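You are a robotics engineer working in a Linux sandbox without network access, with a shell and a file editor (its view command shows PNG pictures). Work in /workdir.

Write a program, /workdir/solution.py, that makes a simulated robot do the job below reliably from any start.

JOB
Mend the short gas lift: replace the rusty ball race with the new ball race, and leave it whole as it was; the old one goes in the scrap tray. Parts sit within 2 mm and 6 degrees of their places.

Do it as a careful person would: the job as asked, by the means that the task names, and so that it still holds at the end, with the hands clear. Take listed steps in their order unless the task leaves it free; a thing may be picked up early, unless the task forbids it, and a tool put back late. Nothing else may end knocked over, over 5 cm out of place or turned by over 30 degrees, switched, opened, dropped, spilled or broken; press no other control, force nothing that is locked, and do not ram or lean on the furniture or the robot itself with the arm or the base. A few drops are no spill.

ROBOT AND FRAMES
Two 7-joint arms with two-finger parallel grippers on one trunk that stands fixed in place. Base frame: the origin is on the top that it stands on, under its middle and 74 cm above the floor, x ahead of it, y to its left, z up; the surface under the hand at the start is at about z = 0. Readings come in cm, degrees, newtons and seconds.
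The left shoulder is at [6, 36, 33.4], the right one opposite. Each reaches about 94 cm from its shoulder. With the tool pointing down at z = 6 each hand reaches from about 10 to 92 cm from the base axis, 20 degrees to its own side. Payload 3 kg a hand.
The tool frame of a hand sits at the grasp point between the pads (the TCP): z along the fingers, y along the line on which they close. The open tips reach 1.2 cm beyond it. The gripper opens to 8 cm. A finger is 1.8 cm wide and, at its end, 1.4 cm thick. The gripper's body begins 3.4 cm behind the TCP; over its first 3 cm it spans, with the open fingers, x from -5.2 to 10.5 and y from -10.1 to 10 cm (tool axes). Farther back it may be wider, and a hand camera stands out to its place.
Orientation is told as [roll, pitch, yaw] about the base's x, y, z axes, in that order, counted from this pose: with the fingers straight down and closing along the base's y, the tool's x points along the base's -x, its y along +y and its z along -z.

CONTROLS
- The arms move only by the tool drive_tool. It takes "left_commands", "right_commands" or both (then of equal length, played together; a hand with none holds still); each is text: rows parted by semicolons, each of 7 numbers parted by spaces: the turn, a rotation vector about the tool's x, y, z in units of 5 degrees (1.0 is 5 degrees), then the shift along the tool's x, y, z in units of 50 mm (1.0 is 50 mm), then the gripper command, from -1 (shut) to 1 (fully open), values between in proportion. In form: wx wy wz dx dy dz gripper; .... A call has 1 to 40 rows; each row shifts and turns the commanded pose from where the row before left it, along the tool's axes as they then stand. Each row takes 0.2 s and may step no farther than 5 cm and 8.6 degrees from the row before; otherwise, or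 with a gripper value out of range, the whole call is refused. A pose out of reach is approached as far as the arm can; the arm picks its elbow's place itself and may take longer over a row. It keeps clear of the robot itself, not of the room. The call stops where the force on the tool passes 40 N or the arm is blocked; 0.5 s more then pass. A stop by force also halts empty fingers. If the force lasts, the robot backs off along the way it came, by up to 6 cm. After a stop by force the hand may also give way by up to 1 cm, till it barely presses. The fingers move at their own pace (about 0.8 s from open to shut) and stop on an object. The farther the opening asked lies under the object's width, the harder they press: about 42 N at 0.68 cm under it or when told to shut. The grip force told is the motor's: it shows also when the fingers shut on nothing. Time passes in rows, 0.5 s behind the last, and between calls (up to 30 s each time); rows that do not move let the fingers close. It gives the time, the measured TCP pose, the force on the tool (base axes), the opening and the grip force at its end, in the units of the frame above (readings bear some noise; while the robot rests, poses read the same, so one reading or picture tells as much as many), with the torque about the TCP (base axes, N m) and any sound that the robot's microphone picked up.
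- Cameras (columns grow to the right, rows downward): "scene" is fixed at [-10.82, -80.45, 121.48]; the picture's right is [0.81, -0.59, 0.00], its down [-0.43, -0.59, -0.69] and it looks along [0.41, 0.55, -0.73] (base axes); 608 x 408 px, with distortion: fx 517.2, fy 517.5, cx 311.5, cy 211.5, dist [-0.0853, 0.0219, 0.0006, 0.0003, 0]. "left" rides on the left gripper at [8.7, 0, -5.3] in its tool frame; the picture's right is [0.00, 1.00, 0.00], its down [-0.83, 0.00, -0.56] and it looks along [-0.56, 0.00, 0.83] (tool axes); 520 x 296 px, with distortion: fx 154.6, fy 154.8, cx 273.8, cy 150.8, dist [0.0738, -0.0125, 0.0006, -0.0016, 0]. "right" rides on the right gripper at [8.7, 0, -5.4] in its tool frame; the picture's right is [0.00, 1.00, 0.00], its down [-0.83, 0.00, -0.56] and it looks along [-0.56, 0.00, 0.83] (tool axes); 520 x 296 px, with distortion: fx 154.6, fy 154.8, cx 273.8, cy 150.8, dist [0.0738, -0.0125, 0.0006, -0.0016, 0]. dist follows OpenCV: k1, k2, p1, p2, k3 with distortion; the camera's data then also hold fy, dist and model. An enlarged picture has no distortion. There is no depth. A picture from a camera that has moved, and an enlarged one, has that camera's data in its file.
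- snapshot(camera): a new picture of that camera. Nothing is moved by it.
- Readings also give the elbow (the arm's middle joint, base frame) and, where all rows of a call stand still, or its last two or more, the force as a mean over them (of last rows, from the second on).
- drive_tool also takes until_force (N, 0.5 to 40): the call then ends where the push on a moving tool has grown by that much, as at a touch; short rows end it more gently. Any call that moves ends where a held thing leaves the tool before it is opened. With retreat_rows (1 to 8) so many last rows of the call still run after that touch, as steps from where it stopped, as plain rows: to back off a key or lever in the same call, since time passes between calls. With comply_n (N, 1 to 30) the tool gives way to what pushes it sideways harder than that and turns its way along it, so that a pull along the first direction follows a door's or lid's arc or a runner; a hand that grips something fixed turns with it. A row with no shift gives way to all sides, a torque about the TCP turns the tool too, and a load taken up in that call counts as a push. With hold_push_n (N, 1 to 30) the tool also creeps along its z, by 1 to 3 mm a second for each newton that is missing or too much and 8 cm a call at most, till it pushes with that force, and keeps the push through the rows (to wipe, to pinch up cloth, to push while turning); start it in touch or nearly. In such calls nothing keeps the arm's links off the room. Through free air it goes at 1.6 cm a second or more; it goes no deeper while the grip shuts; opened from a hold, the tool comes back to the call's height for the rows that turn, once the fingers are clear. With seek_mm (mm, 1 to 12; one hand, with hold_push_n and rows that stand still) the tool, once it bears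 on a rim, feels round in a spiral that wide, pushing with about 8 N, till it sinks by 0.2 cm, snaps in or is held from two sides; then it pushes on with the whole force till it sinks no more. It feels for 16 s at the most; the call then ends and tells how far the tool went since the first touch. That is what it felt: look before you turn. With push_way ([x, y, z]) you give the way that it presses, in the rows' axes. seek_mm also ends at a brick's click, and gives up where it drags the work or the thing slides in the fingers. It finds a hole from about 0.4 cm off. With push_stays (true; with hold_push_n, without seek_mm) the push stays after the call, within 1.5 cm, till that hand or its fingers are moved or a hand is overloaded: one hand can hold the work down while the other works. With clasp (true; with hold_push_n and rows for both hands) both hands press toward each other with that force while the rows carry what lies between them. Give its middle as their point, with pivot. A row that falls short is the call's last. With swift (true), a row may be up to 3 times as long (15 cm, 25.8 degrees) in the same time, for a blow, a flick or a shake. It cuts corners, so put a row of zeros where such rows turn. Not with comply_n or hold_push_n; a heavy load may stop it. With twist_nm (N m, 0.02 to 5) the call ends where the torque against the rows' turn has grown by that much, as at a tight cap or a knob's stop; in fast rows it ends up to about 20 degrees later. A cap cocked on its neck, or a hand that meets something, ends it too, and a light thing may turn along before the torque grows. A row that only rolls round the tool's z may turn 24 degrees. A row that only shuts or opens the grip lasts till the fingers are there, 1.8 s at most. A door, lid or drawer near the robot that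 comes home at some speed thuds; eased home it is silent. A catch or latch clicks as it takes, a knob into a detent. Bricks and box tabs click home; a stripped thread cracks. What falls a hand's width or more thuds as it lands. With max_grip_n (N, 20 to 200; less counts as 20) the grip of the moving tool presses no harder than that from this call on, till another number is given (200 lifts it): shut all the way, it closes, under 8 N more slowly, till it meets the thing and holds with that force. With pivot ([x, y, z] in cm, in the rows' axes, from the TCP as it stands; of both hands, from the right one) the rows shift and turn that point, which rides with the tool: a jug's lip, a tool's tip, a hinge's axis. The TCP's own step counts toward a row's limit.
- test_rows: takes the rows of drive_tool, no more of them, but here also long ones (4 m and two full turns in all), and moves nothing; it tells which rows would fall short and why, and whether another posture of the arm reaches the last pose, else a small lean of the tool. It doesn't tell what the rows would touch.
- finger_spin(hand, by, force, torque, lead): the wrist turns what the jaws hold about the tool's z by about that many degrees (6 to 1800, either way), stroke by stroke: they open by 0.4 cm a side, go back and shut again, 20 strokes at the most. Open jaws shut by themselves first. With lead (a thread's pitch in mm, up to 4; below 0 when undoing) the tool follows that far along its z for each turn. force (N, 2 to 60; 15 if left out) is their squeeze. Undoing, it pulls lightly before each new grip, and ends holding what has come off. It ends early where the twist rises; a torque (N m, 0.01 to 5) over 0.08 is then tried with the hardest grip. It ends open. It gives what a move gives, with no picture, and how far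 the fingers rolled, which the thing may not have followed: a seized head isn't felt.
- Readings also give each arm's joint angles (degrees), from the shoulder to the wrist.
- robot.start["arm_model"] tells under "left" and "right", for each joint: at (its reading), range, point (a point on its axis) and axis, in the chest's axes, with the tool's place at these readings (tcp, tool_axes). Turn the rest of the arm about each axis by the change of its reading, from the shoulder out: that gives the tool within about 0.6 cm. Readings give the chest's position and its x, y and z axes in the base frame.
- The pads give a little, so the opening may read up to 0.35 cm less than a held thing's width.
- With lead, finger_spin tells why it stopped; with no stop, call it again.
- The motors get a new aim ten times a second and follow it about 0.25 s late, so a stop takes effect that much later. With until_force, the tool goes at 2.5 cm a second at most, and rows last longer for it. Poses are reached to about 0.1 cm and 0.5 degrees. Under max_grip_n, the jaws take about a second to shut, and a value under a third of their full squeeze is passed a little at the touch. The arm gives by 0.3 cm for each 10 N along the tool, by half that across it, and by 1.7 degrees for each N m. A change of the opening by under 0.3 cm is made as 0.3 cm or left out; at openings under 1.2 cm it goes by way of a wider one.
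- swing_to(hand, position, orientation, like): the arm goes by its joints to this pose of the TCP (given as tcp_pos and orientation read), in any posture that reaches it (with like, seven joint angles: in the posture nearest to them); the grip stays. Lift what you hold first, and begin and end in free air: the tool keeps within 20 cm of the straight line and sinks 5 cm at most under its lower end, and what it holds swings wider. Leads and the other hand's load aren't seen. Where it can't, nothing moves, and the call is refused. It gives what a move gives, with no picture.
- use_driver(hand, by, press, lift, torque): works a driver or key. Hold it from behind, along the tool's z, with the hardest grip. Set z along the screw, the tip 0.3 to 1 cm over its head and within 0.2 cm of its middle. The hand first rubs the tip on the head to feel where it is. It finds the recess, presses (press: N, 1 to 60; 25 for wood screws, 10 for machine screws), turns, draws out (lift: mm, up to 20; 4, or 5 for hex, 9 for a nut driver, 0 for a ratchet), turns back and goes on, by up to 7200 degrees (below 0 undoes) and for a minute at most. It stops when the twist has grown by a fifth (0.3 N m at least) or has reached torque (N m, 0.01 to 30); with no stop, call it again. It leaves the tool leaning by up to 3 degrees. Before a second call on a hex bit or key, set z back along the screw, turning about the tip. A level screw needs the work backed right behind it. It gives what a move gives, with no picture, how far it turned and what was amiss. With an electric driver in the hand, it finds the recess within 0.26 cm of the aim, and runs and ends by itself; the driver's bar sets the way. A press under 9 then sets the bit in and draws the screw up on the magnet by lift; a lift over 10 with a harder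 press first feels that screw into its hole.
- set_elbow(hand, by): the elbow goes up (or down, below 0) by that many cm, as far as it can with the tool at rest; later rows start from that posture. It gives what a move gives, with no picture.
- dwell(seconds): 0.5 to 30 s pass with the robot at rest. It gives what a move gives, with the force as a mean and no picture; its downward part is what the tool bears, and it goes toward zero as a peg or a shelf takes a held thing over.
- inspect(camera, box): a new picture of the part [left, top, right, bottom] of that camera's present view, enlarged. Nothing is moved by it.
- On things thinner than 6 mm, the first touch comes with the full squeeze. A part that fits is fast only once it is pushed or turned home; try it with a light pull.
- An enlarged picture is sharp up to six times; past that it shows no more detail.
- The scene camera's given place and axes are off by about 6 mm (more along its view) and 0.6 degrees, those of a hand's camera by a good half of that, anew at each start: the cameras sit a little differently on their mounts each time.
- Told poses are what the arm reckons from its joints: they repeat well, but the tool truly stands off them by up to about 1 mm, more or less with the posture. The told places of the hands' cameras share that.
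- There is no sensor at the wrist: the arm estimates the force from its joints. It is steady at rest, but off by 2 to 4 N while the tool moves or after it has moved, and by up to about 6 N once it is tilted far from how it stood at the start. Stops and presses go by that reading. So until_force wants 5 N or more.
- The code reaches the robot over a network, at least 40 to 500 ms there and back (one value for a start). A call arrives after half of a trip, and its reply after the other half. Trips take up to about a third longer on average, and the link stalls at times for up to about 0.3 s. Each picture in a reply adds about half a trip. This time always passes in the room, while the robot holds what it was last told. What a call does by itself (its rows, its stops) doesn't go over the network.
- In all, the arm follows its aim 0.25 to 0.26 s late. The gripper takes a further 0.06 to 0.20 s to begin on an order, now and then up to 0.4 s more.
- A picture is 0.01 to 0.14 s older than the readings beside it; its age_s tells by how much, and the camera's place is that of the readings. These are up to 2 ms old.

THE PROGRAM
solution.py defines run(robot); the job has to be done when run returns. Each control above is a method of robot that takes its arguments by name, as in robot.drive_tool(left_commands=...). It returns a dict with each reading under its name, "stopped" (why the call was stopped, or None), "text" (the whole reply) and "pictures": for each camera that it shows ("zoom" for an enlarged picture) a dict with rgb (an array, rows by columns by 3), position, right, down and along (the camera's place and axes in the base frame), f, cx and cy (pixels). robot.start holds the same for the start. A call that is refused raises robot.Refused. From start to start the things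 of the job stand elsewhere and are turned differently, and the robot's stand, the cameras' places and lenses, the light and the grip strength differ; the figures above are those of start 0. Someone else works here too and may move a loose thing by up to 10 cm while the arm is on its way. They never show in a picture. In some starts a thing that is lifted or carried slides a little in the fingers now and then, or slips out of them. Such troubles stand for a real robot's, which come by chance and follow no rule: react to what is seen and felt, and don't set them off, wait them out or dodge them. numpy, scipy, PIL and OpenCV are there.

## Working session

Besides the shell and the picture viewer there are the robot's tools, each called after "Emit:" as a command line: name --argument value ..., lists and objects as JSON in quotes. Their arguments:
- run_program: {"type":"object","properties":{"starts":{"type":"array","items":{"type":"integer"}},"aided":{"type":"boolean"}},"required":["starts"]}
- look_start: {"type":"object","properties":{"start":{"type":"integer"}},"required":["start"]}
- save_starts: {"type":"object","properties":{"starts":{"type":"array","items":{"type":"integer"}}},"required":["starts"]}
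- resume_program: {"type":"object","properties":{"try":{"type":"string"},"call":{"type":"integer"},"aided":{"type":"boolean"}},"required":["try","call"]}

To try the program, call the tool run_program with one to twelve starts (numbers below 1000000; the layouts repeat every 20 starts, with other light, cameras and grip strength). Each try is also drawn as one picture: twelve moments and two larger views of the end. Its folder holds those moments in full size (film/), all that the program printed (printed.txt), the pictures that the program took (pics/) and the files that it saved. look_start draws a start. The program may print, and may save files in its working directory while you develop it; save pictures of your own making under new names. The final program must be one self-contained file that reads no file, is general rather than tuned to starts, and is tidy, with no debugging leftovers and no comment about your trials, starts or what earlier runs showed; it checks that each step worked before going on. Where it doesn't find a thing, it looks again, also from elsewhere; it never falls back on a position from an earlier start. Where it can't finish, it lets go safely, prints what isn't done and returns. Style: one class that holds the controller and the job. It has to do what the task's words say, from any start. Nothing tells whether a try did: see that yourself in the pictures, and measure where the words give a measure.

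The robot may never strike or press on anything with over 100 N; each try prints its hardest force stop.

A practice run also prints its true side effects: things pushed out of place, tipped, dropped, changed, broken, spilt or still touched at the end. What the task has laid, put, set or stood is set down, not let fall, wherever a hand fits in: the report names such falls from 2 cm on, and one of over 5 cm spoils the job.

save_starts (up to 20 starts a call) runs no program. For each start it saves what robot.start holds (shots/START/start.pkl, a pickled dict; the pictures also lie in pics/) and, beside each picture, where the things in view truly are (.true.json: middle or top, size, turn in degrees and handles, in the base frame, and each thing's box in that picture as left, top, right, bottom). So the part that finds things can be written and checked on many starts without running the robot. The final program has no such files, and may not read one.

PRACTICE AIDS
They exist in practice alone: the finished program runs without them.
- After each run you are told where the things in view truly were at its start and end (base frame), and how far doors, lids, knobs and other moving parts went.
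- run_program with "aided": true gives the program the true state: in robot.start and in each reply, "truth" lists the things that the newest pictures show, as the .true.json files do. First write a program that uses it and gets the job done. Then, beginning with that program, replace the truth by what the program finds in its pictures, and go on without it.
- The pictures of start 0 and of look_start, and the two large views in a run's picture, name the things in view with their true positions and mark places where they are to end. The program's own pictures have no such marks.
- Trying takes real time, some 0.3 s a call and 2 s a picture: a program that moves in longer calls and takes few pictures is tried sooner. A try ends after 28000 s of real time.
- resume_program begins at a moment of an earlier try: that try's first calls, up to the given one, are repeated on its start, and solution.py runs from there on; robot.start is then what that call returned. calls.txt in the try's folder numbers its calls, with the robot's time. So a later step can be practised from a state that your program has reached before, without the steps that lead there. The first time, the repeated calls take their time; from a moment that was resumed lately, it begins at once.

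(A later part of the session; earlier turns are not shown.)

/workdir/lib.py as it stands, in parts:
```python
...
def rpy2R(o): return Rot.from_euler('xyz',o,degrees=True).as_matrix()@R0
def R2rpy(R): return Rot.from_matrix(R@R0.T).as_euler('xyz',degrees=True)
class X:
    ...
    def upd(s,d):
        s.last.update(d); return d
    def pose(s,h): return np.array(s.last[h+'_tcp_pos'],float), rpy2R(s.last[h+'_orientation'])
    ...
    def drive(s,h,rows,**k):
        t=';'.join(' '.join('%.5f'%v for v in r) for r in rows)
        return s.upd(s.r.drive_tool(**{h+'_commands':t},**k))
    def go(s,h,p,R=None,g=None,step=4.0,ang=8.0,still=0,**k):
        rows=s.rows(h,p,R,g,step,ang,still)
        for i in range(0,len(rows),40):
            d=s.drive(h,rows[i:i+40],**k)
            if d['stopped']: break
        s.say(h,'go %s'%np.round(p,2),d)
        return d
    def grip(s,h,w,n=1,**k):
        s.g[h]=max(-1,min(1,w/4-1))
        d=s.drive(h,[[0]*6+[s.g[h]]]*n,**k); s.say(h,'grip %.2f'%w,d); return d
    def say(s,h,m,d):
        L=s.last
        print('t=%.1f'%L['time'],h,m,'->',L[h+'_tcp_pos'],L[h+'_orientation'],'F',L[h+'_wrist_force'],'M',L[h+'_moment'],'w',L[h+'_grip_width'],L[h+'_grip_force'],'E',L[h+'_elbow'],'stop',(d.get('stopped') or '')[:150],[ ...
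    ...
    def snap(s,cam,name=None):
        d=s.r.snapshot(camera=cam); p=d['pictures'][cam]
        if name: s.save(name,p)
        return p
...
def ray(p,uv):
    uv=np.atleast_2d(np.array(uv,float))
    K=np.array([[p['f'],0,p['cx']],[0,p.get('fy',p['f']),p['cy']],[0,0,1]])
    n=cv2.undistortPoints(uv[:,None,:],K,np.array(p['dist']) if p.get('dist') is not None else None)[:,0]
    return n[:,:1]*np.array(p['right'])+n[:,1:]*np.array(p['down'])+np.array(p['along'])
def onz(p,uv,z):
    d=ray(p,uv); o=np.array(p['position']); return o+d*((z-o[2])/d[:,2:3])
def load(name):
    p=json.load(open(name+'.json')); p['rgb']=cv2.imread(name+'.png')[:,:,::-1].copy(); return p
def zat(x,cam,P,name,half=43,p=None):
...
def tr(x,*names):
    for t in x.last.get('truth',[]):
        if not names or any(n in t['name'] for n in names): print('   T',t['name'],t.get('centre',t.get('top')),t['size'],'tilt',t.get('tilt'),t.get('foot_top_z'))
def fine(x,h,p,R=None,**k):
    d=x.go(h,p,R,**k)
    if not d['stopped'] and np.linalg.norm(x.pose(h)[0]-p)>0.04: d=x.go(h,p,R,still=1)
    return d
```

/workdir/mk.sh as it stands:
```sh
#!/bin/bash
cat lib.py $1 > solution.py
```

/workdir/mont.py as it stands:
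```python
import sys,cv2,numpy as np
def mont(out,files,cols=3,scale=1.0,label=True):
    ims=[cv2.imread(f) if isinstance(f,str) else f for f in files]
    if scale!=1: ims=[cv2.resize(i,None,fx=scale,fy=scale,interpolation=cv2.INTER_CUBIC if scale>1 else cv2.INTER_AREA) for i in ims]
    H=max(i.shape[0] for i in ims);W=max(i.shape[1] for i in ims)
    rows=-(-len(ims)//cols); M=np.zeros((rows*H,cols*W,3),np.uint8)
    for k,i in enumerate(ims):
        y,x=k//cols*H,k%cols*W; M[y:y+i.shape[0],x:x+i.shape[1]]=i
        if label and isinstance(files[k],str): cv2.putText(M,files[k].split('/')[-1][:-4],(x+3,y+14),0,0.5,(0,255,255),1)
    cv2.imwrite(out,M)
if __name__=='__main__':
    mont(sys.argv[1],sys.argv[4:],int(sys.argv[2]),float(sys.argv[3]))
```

```bash
cd /workdir; python3 - <<'EOF'
from lib import *
import pickle
def P(s): return pickle.load(open(f'shots/{s}/start.pkl','rb'))['pictures']['scene']
# pole axis from two image lines
def plane(p,a,b):
    d=ray(p,[a,b]); n=np.cross(d[0],d[1]); n/=np.linalg.norm(n); return n,n@p['position']
pl=[plane(P(0),(0,133),(85,225)),plane(P(4),(420,380),(585,20)),plane(P(3),(400,392),(600,335)),plane(P(6),(385,370),(595,20))]
N=np.array([n for n,_ in pl]);c=np.array([k for _,k in pl])
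for z in (5,30,60,90):
    xy=np.linalg.lstsq(N[:,:2],c-N[:,2]*z,rcond=None); print(z,xy[0],xy[1])
from mont import mont
mont('v/a.png',[f'shots/{s}/pics/000_scene.png' for s in (10,11,12,14,15,19)],3)
EOF
cat > e6.py <<'EOF'
def run(robot):
    x=X(robot); h='left'; D=rpy2R([0,0,0]); x.g[h]=0
    A=np.array([32,-22,0.])
    print(x.last['left_joint angles'],x.last['left_elbow'])
    d=x.upd(robot.set_elbow(hand=h,by=15)); x.say(h,'elbow',d); print(x.last['left_joint angles'])
    x.go(h,A+[0,0,24],D); fine(x,h,A+[0,0,20.7],D,step=1); x.grip(h,0); zat(x,h,A+[0,0,20],'a_race',55); tr(x,'thrust','race','bump')
    x.go(h,A+[0,0,22],step=0.3); zat(x,h,A+[0,0,20],'b_race',55); tr(x,'thrust','race','bump')
    x.go(h,A+[0,0,27],step=1); zat(x,h,A+[0,0,22],'c_race',65); tr(x,'thrust','race','bump')
    x.go(h,[35,0,27]);x.go(h,[35,0,5]); x.snap(h,'d_tray')
    x.go(h,[35,0,1],step=0.5,until_force=6); x.grip(h,3.5); x.go(h,[35,0,15]); x.snap(h,'e_tray'); tr(x,'rusty')
    x.go(h,[24,-9,15]); x.go(h,[24,-9,6]); zat(x,h,[24,-9,2],'f_new')
    fine(x,h,[24,-9,2.7],D,step=1); x.grip(h,0); x.go(h,[24,-9,6],step=1);  zat(x,h,[24,-9,4],'g_new',55); tr(x,'new')
    x.go(h,[24,-9,27]); x.go(h,A+[0,0,27]); fine(x,h,A+[0,0,24.2],D);  zat(x,h,A+[0,0,22],'h_new',55); tr(x,'new')
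    x.go(h,A+[0,0,19.8],step=0.5,until_force=6); zat(x,h,A+[0,0,20],'i_new',55); tr(x,'new')
    x.grip(h,3.5); x.go(h,A+[0,0,27]); zat(x,h,A+[0,0,20],'j_new'); tr(x,'new')
    print(x.last['left_joint angles'])
    x.go(h,[42.1,20,27]); x.grip(h,7); x.go(h,[42.1,20,15]); zat(x,h,[42.1,20,10],'k_tube'); fine(x,h,[42.1,20,9],D); x.grip(h,0)
    x.go(h,[42.1,20,15],step=1); x.go(h,[42.1,30,15]); x.go(h,[42.1,30,10]); x.go(h,[42.1,30,8],step=0.5,until_force=6); x.grip(h,8); x.go(h,[42.1,30,18])
    x.go(h,[42.1,20,18],g=-0.1); x.snap(h,'l_w'); zat(x,h,[42.1,20,0],'m_w'); tr(x,'thrust')
    print(x.last['left_joint angles'])
EOF
./mk.sh e6.py
```

```text
5 [ 2.24155443 -2.3714326 ] [2.22128046]
30 [-3.25599518 -1.22163302] [0.4825924]
60 [-9.85305471  0.15812649] [0.20657033]
90 [-16.45011424   1.53788599] [1.90553401]
```

Emit:
resume_program --try "005_start0" --call 75 --aided true

```text
start 0: the program ran to its end; ended at 175 s after 50 calls; force stops 0; side effects: none; picture: runs/007_start0/film.png
truly, at the start (base frame, cm): new ball race middle [24.0, -9.0, 2.0], turned -90.0 degrees; outer tube middle [32.0, -22.0, 15.5], turned -90.0 degrees; nylon washer middle [32.0, -22.0, 20.6], turned -90.0 degrees; end washer middle [32.0, -22.0, 21.0], turned -90.0 degrees; retaining cap middle [32.0, -22.0, 22.0], turned -90.0 degrees; lift scrap top [35.0, 0.0, 1.3], turned -90.0 degrees; gas lift leaflet middle [60.6, -16.2, 13.3], turned -87.0 degrees
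truly, at the end (base frame, cm): rubber bumper middle [32.0, -22.0, 18.5], turned -90.0 degrees; thrust washer middle [32.0, -22.0, 19.3], turned -90.0 degrees; new ball race middle [32.0, -22.0, 19.7], turned -91.0 degrees; outer tube middle [42.2, 20.0, 5.0], turned -90.0 degrees; rusty ball race middle [35.0, -0.1, 1.6], turned -90.0 degrees; lift scrap top [35.0, 0.0, 1.3], turned -90.0 degrees; scrap tray middle [35.0, 0.0, 2.2], turned -90.0 degrees; gas lift leaflet middle [60.6, -16.2, 13.3], turned -87.0 degrees; clamped gas spring middle [32.0, -22.0, 11.6], turned -90.0 degrees; gas lift kit board middle [32.0, -22.0, 1.3], turned -90.0 degrees
w 6.99 0.1 E [15.7, 47.61, 62.29] stop stopped in row 2 (left hand): the arm was blocked (forearm on something outside); the commanded pose is now the measured one []
t=165.0 left go [42.1 20.   9. ] -> [39.59, 10.43, 24.55] [0.0, 0.0, -0.9] F [0.0, -0.7, 0.9] M [0.12, 0.02, 0.01] w 6.99 0.0 E [15.8, 47.51, 62.39] stop stopped in row 2 (left hand): the arm was blocked (forearm on something outside); the commanded pose is now the measured one []
t=166.6 left grip 0.00 -> [39.59, 10.43, 24.53] [0.0, 0.0, -0.9] F [0.0, -0.8, 0.9] M [0.14, 0.02, 0.01] w 0.0 32.5 E [15.8, 47.51, 62.39] stop  []
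t=167.7 left go [42.1 20.  15. ] -> [39.57, 10.59, 24.23] [0.1, 0.0, -1.1] F [0.3, -0.6, 0.9] M [0.09, 0.01, 0.12] w 0.0 32.5 E [15.8, 47.51, 62.39] stop stopped in row 2 (left hand): the arm was blocked (forearm on something outside); the commanded pose is now the measured one []
t=168.6 left go [42.1 30.  15. ] -> [39.55, 10.6, 24.16] [0.2, 0.0, -1.2] F [0.1, 0.2, 0.2] M [0.0, 0.02, 0.11] w 0.0 33.2 E [15.8, 47.51, 62.39] stop stopped in row 2 (left hand): the arm was blocked; the commanded pose is now the measured one []
t=169.6 left go [42.1 30.  10. ] -> [39.55, 10.68, 24.08] [0.3, -0.1, -1.4] F [0.0, 0.6, 0.6] M [-0.07, -0.06, 0.11] w 0.0 32.4 E [15.8, 47.51, 62.39] stop stopped in row 2 (left hand): the arm was blocked (forearm on something outside); the commanded pose is now the measured one []
t=170.8 left go [42.1 30.   8. ] -> [39.4, 10.88, 23.75] [0.6, -0.1, -1.7] F [0.6, 0.8, 0.9] M [-0.01, -0.07, 0.12] w 0.0 32.9 E [15.8, 47.51, 62.39] stop stopped in row 3 (left hand): the arm was blocked (forearm on something outside); the commanded pose is now the measured one []
t=172.3 left grip 8.00 -> [39.44, 10.86, 23.87] [0.6, -0.1, -1.8] F [0.9, 0.9, 0.2] M [0.02, -0.01, 0.09] w 7.99 0.0 E [15.8, 47.51, 62.39] stop  []
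t=173.2 left go [42.1 30.  18. ] -> [39.42, 10.87, 23.81] [0.7, -0.1, -1.9] F [1.6, -0.2, -0.3] M [0.1, 0.04, 0.12] w 7.99 0.0 E [15.8, 47.51, 62.39] stop stopped in row 2 (left hand): the arm was blocked (forearm on something outside); the commanded pose is now the measured one []
t=174.2 left go [42.1 20.  18. ] -> [39.48, 10.95, 23.74] [0.8, -0.1, -2.0] F [0.5, -0.1, 0.1] M [0.02, -0.03, 0.06] w 3.59 0.0 E [15.8, 47.4, 62.38] stop stopped in row 2 (left hand): the arm was blocked; the commanded pose is now the measured one []
   T thrust washer [32.0, -22.0, 19.3] [2.5, 2.5, 0.3] tilt 0 [19.1, 19.4]
[-79.0, 30.8, 115.7, 147.4, -36.0, 53.5, 61.8]
```

View /workdir/v/a.png

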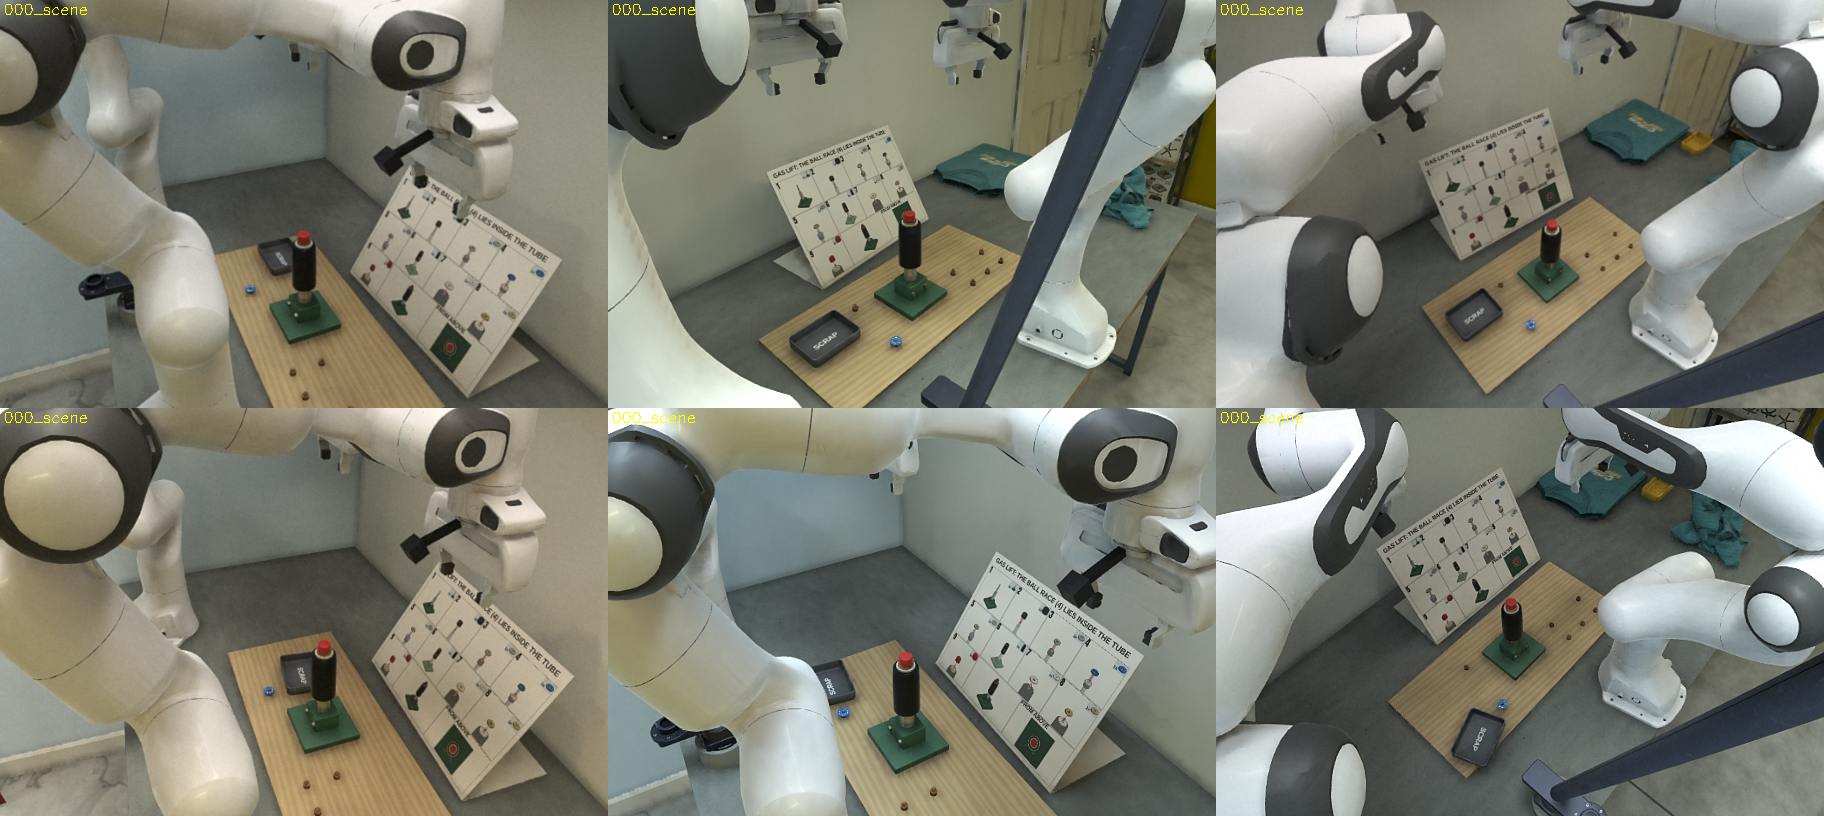

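```bash
cd /workdir; R=runs/007_start0; sed -e 's/F \[.*\] w/w/' $R/printed.txt | cut -c1-170 | head -52; python3 - <<'EOF'
from lib import *
import pickle
def P(s): return pickle.load(open(f'shots/{s}/start.pkl','rb'))['pictures']['scene']
print(onz(P(10),[(325,158),(200,176),(500,322)],0)); print(onz(P(14),[(358,138),(200,162),(580,350)],0));print(onz(P(15),[(296,138),(150,165)],0));print(onz(P(0),[(285,129),(170,180)],0))
EOF
python3 mont.py v/a.png 3 1 $R/[a-j]_*.png
```

```text
[-57.9, -37.7, 111.2, 100.4, 37.5, 68.9, 42.8] [1.01, 13.52, 56.6]
t=117.8 left elbow -> [32.13, -21.99, 28.09] [0.2, -0.1, 0.0] w 4.0 0.1 E [7.59, 17.4, 60.19] stop  []
[-78.1, -22.6, 139.1, 102.0, 16.4, 61.6, 55.3]
t=119.9 left go [ 32. -22.  24.] -> [31.91, -21.99, 23.91] [-0.2, 0.2, 0.0] w 4.0 0.2 E [7.21, 16.01, 59.19] stop  []
t=121.4 left go [ 32.  -22.   20.7] -> [31.98, -22.02, 20.74] [0.2, -0.1, 0.0] w 4.0 0.0 E [7.1, 14.59, 58.1] stop  []
t=122.7 left go [ 32.  -22.   20.7] -> [31.99, -21.99, 20.73] [-0.3, -0.1, 0.0] w 4.0 0.0 E [7.07, 14.69, 58.19] stop  []
t=123.8 left grip 0.00 -> [31.99, -21.98, 20.71] [-0.2, -0.1, 0.0] w 2.37 42.3 E [7.07, 14.69, 58.19] stop  []
   T rubber bumper [32.0, -22.0, 18.5] [2.2, 2.2, 1.2] tilt 0 [17.9, 19.1]
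   T thrust washer [32.0, -22.0, 19.2] [2.5, 2.5, 0.3] tilt 0 [19.1, 19.4]
   T new ball race [24.0, -9.0, 2.0] [2.5, 2.5, 0.5] tilt 0 [1.7, 2.2]
   T thrust washer [42.1, 20.0, 0.2] [2.5, 2.5, 0.3] tilt 0 [0.0, 0.3]
   T rusty ball race [32.0, -22.0, 19.6] [2.5, 2.5, 0.5] tilt 0 [19.4, 19.9]
t=125.9 left go [ 32. -22.  22.] -> [32.01, -21.98, 21.99] [-0.2, -0.1, 0.0] w 2.37 41.9 E [7.0, 15.18, 58.51] stop  []
   T rubber bumper [32.0, -22.0, 18.5] [2.2, 2.2, 1.2] tilt 0 [17.9, 19.1]
   T thrust washer [32.0, -22.0, 19.3] [2.5, 2.5, 0.3] tilt 0 [19.1, 19.4]
   T new ball race [24.0, -9.0, 2.0] [2.5, 2.5, 0.5] tilt 0 [1.7, 2.2]
   T thrust washer [42.1, 20.0, 0.2] [2.5, 2.5, 0.3] tilt 0 [0.0, 0.3]
   T rusty ball race [32.0, -22.0, 20.9] [2.5, 2.5, 0.5] tilt 0 [20.7, 21.2]
t=128.2 left go [ 32. -22.  27.] -> [32.03, -22.04, 27.01] [-0.2, -0.1, 0.0] w 2.37 42.1 E [6.91, 16.8, 59.81] stop  []
   T rubber bumper [32.0, -22.0, 18.5] [2.2, 2.2, 1.2] tilt 0 [17.9, 19.1]
   T thrust washer [32.0, -22.0, 19.3] [2.5, 2.5, 0.3] tilt 0 [19.1, 19.4]
   T new ball race [24.0, -9.0, 2.0] [2.5, 2.5, 0.5] tilt 0 [1.7, 2.2]
   T thrust washer [42.1, 20.0, 0.2] [2.5, 2.5, 0.3] tilt 0 [0.0, 0.3]
   T rusty ball race [32.0, -22.1, 26.0] [2.5, 2.5, 0.5] tilt 0 [25.7, 26.2]
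t=130.5 left go [35  0 27] -> [34.94, -0.03, 26.92] [-0.2, -0.1, 0.0] w 2.37 41.7 E [12.9, 38.0, 65.29] stop  []
t=132.4 left go [35  0  5] -> [35.06, -0.02, 5.09] [-0.3, -0.2, 0.0] w 2.37 41.9 E [10.01, 15.99, 58.9] stop  []
t=134.9 left go [35  0  1] -> [35.01, -0.02, 2.61] [-0.2, -0.1, 0.0] w 2.37 41.6 E [9.31, 13.49, 56.79] stop stopped in row 7 (left hand): the force on the tool changed b
t=136.1 left grip 3.50 -> [35.02, -0.02, 2.6] [-0.2, -0.1, 0.0] w 3.48 0.0 E [9.3, 13.4, 56.8] stop  []
t=137.6 left go [35  0 15] -> [34.97, -0.03, 15.06] [-0.2, -0.1, 0.0] w 3.48 0.1 E [8.19, 24.41, 63.9] stop  []
   T rusty ball race [35.0, -0.1, 1.6] [2.5, 2.5, 0.5] tilt 0 [1.3, 1.8]
t=139.5 left go [24 -9 15] -> [23.99, -8.98, 14.89] [-0.1, -0.2, 0.1] w 3.48 0.0 E [3.99, 22.22, 62.89] stop  []
t=140.9 left go [24 -9  6] -> [23.96, -8.97, 6.02] [-0.2, -0.1, 0.0] w 3.48 0.1 E [2.7, 15.01, 58.19] stop  []
t=142.8 left go [24.  -9.   2.7] -> [24.02, -9.03, 2.72] [-0.2, -0.1, 0.0] w 3.48 0.1 E [2.8, 12.7, 56.09] stop  []
t=144.0 left go [24.  -9.   2.7] -> [24.02, -9.03, 2.7] [0.1, 0.3, 0.0] w 3.48 0.1 E [2.9, 12.71, 56.1] stop  []
t=145.5 left grip 0.00 -> [24.02, -9.02, 2.7] [0.1, 0.3, 0.0] w 2.41 42.4 E [2.9, 12.71, 56.1] stop  []
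t=147.0 left go [24 -9  6] -> [23.95, -8.96, 5.99] [0.1, 0.3, 0.0] w 2.41 42.1 E [2.4, 14.9, 58.09] stop  []
   T new ball race [23.9, -9.0, 5.2] [2.5, 2.5, 0.5] tilt 0 [5.0, 5.5]
t=149.3 left go [24 -9 27] -> [23.96, -9.0, 26.95] [0.1, 0.3, 0.0] w 2.41 41.6 E [14.31, 33.88, 64.91] stop  []
t=150.9 left go [ 32. -22.  27.] -> [32.0, -22.09, 27.06] [0.1, 0.4, 0.0] w 2.41 42.4 E [4.11, 15.11, 58.4] stop  []
t=151.8 left go [ 32.  -22.   24.2] -> [32.02, -21.92, 24.26] [0.1, -0.4, 0.0] w 2.41 42.1 E [3.62, 14.19, 57.6] stop  []
t=152.9 left go [ 32.  -22.   24.2] -> [31.96, -21.96, 24.14] [-0.2, -0.1, 0.0] w 2.41 42.2 E [3.68, 14.21, 57.68] stop  []
   T new ball race [32.0, -22.0, 23.4] [2.5, 2.5, 0.5] tilt 1 [23.1, 23.7]
t=154.9 left go [ 32.  -22.   19.8] -> [32.07, -22.02, 23.0] [-0.2, -0.1, 0.0] w 2.41 41.8 E [3.6, 13.78, 57.2] stop stopped in row 4 (left hand): the force on the tool c
   T new ball race [32.0, -22.1, 22.2] [2.5, 2.5, 0.5] tilt 0 [22.0, 22.5]
t=156.3 left grip 3.50 -> [32.06, -22.04, 23.02] [0.0, 0.2, 0.0] w 3.48 0.1 E [3.71, 13.7, 57.11] stop  []
t=157.3 left go [ 32. -22.  27.] -> [31.96, -21.96, 27.05] [-0.1, 0.2, 0.0] w 3.48 0.1 E [3.71, 15.0, 58.29] stop  []
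   T new ball race [32.0, -22.0, 19.7] [2.5, 2.5, 0.5] tilt 0 [19.4, 19.9]
[-64.2, -30.8, 121.7, 102.1, 29.3, 63.8, 47.5]
t=161.2 left go [42.1 20.  27. ] -> [39.21, 8.56, 27.04] [-0.3, -0.1, -0.4] w 3.48 0.0 E [15.71, 47.19, 62.5] stop stopped in row 10 (left hand): the arm was blocked (for
t=162.5 left grip 7.00 -> [39.21, 8.55, 27.04] [-0.3, -0.1, -0.4] w 6.99 0.1 E [15.71, 47.19, 62.5] stop  []
t=163.6 left go [42.1 20.  15. ] -> [39.51, 9.92, 25.43] [-0.1, -0.1, -0.7] w 6.99 0.1 E [15.7, 47.61, 62.29] stop stopped in row 2 (left hand): the arm was blocked (fore
t=165.0 left go [42.1 20.   9. ] -> [39.59, 10.43, 24.55] [0.0, 0.0, -0.9] w 6.99 0.0 E [15.8, 47.51, 62.39] stop stopped in row 2 (left hand): the arm was blocked (forea
[[ 71.65223487  60.35086044   0.        ]
 [ 25.10962104  63.91797551   0.        ]
 [ 70.27230274 -34.36512715   0.        ]]
[[ 78.53718114  71.80235551   0.        ]
 [ 19.33256356  72.6057262    0.        ]
 [ 79.74511075 -36.02283428   0.        ]]
[[74.67333953 60.38077546  0.        ]
 [26.19462304 67.28091595  0.        ]]
[[74.5316975  52.54870708  0.        ]
 [26.59905763 52.75209345  0.        ]]
```

View /workdir/v/a.png

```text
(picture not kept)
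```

```bash
cd /workdir; cat >> lib.py <<'EOF'
def fk(m,q):
    R=np.eye(3);t=np.zeros(3);pts=[]
    for a,p,d in zip(m['axis'],m['point'],np.radians(np.array(q)-m['at'])):
        a=np.array(a)/np.linalg.norm(a);p=np.array(p);pts.append(R@p+t)
        S=Rot.from_rotvec(a*d).as_matrix(); t=t+R@(p-S@p); R=R@S
    return R@np.array(m['tcp'])+t,R@np.array(m['tool_axes']).T,pts
def ik(x,h,p,R):
    from scipy.optimize import least_squares
    m=x.r.start['arm_model'][h]; c=np.array(x.r.start['chest position'])
    az=np.degrees(np.arctan2(p[1]-m['point'][0][1],p[0]-m['point'][0][0]))*m['axis'][0][2]
    def res(q):
        t,Q,_=fk(m,q); return np.r_[t+c-p,20*Rot.from_matrix(Q.T@R).as_rotvec(),q[2]]
    return least_squares(res,[az,15,0,110,0,60,az]).x
def swing(x,h,p,R):
    q=ik(x,h,np.array(p,float),R)
    d=x.upd(x.r.swing_to(hand=h,position=[float(v) for v in p],orientation=[float(v) for v in R2rpy(R)],like=[float(v) for v in q]))
    x.say(h,'swing %s'%np.round(p,2),d); print('     like',q.round(0),'got',d[h+'_joint angles']); return d
def step(x,h,dp,n=1,still=0,**k):
    R=x.pose(h)[1]; r=[[0,0,0]+list(R.T@np.array(dp,float)/5/n)+[x.g[h]]]*n+[[0]*6+[x.g[h]]]*still
    p0=x.pose(h)[0]; d=x.drive(h,r,**k); print('t=%.1f step'%d['time'],dp,n,still,'moved',(x.pose(h)[0]-p0).round(2),'at',d[h+'_tcp_pos'],d[h+'_orientation'],d[h+'_wrist_force'],d['stopped'])
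EOF
cat > e7.py <<'EOF'
def run(robot):
    x=X(robot); h='left'; D=rpy2R([0,0,0])
    swing(x,'right',[32,-62,42],D)
    for P in ([32,-22,32],[48,22,28],[32,-22,32],[35,0,28],[24,-9,28],[32,-22,32]):
        d=swing(x,h,P,D)
        for s in (0.5,1):
            d=x.upd(robot.dwell(seconds=s)); print('    dwell',d[h+'_tcp_pos'],d[h+'_orientation'])
        step(x,h,[0,0,0],3)
    print(d['text'])
    for ax in range(3):
        for s in (0.03,0.03,0.03,-0.03,-0.03,-0.03,0.1,-0.1):
            v=[0,0,0];v[ax]=s; step(x,h,v)
    step(x,h,[0,0,-3],1);step(x,h,[0,0,0],1);step(x,h,[0,0,0],3)
    step(x,h,[0,0,3],6,2);step(x,h,[0,0,-3],6,2);step(x,h,[0,0,3],15,0);step(x,h,[0,0,-3],15,0)
    for i in range(8): step(x,h,[0,0,-0.3],2,0,until_force=6)
    swing(x,h,[48,22,28],D)
    step(x,h,[0,0,-20],5);print(x.last['left_joint angles']);step(x,h,[0,0,0],3)
    for i in range(4): step(x,h,[0,0,-1],2,1)
    step(x,h,[0,0,24],6);print(x.last['left_joint angles'])
EOF
./mk.sh e7.py
```

```text
(no output)
```

Emit:
run_program --starts '[0]' --aided true

```text
start 0: the program ran to its end; ended at 105 s after 72 calls; force stops 0; side effects: none; picture: runs/008_start0/film.png
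truly, at the start (base frame, cm): new ball race middle [24.0, -9.0, 2.0], turned -90.0 degrees; outer tube middle [32.0, -22.0, 15.5], turned -90.0 degrees; nylon washer middle [32.0, -22.0, 20.6], turned -90.0 degrees; end washer middle [32.0, -22.0, 21.0], turned -90.0 degrees; retaining cap middle [32.0, -22.0, 22.0], turned -90.0 degrees; lift scrap top [35.0, 0.0, 1.3], turned -90.0 degrees; gas lift leaflet middle [60.6, -16.2, 13.3], turned -87.0 degrees
truly, at the end (base frame, cm): new ball race middle [24.0, -9.0, 2.0], turned -90.0 degrees; outer tube middle [32.0, -22.0, 15.5], turned -90.0 degrees; nylon washer middle [32.0, -22.0, 20.6], turned -90.0 degrees; end washer middle [32.0, -22.0, 21.0], turned -90.0 degrees; retaining cap middle [32.0, -22.0, 22.0], turned -90.0 degrees; scrap tray middle [35.0, 0.0, 2.2], turned -90.0 degrees; gas lift leaflet middle [60.6, -16.2, 13.3], turned -87.0 degrees
 -0.1, 0.0] [0.7, 0.8, -0.2] None
t=74.8 step [0, 0, -3] 6 2 moved [-0.02  0.01 -3.02] at [31.98, -21.96, 28.98] [0.1, -0.1, 0.0] [0.2, 0.5, 1.3] None
t=78.5 step [0, 0, 3] 15 0 moved [ 0.03 -0.03  3.08] at [32.01, -21.99, 32.06] [0.1, -0.1, 0.0] [1.5, 0.7, 0.1] None
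t=82.2 step [0, 0, -3] 15 0 moved [ 0.02 -0.03 -3.08] at [32.03, -22.02, 28.98] [0.1, -0.1, 0.0] [0.8, 0.1, 1.4] None
t=83.3 step [0, 0, -0.3] 2 0 moved [ 0.    0.05 -0.35] at [32.03, -21.97, 28.63] [0.1, -0.1, 0.0] [2.0, 0.3, 1.4] None
t=84.5 step [0, 0, -0.3] 2 0 moved [ 0.02 -0.03 -0.24] at [32.05, -22.0, 28.39] [0.1, -0.1, 0.0] [2.4, -0.3, 1.2] None
t=85.6 step [0, 0, -0.3] 2 0 moved [-0.01 -0.02 -0.28] at [32.04, -22.02, 28.11] [0.1, -0.1, 0.0] [0.8, 0.4, 1.4] None
t=86.7 step [0, 0, -0.3] 2 0 moved [-0.01  0.   -0.3 ] at [32.03, -22.02, 27.81] [0.1, -0.1, 0.0] [1.7, -0.2, 1.4] None
t=87.9 step [0, 0, -0.3] 2 0 moved [ 0.03  0.02 -0.37] at [32.06, -22.0, 27.44] [0.1, -0.1, 0.0] [0.5, -1.3, 2.0] None
t=89.0 step [0, 0, -0.3] 2 0 moved [ 0.   -0.01 -0.23] at [32.06, -22.01, 27.21] [0.1, -0.1, 0.0] [0.5, -0.2, 1.1] None
t=90.1 step [0, 0, -0.3] 2 0 moved [-0.12  0.   -0.35] at [31.94, -22.01, 26.86] [0.1, -0.1, 0.0] [1.7, 0.0, 0.7] None
t=91.2 step [0, 0, -0.3] 2 0 moved [ 0.04  0.   -0.23] at [31.98, -22.01, 26.63] [0.1, -0.1, 0.0] [1.3, 1.1, 0.8] None
t=94.3 left swing [48 22 28] -> [47.91, 21.9, 27.97] [0.0, -0.1, 0.0] F [0.8, 0.7, 0.0] M [-0.06, 0.25, 0.09] w 7.99 0.1 E [6.11, 35.79, 66.1] stop  []
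     like [ 18. -14.  -0. 143.  -0.  52.  18.] got [17.8, -14.3, 0.8, 142.7, 0.2, 51.5, 18.5]
t=96.7 step [0, 0, -20] 5 0 moved [  0.06   0.13 -19.94] at [47.97, 22.03, 8.03] [0.0, -0.1, 0.0] [1.2, -1.2, 1.8] None
[17.2, 13.0, 1.1, 148.1, -0.9, 18.9, 19.2]
t=98.1 step [0, 0, 0] 3 0 moved [ 0.   -0.01  0.  ] at [47.97, 22.02, 8.03] [0.0, -0.1, 0.0] [1.2, -1.2, 1.8] None
t=99.4 step [0, 0, -1] 2 1 moved [ 0.    0.01 -1.01] at [47.97, 22.03, 7.02] [0.0, -0.1, 0.0] [0.9, 0.1, 1.1] None
t=100.7 step [0, 0, -1] 2 1 moved [-0.02  0.   -1.  ] at [47.95, 22.03, 6.02] [0.0, -0.1, 0.0] [0.3, 1.2, 0.5] None
t=102.1 step [0, 0, -1] 2 1 moved [-0.04  0.04 -1.  ] at [47.91, 22.07, 5.02] [0.0, -0.1, 0.0] [0.7, -0.2, 1.3] None
t=103.4 step [0, 0, -1] 2 1 moved [ 0.05 -0.02 -1.02] at [47.96, 22.05, 4.0] [0.1, -0.1, 0.0] [0.8, 1.1, 0.6] None
t=105.3 step [0, 0, 24] 6 0 moved [3.000e-02 1.000e-02 2.403e+01] at [47.99, 22.06, 28.03] [0.0, -0.1, 0.0] [0.5, 0.9, -0.5] None
[16.5, -14.4, 1.8, 142.7, 0.5, 51.5, 18.0]
```

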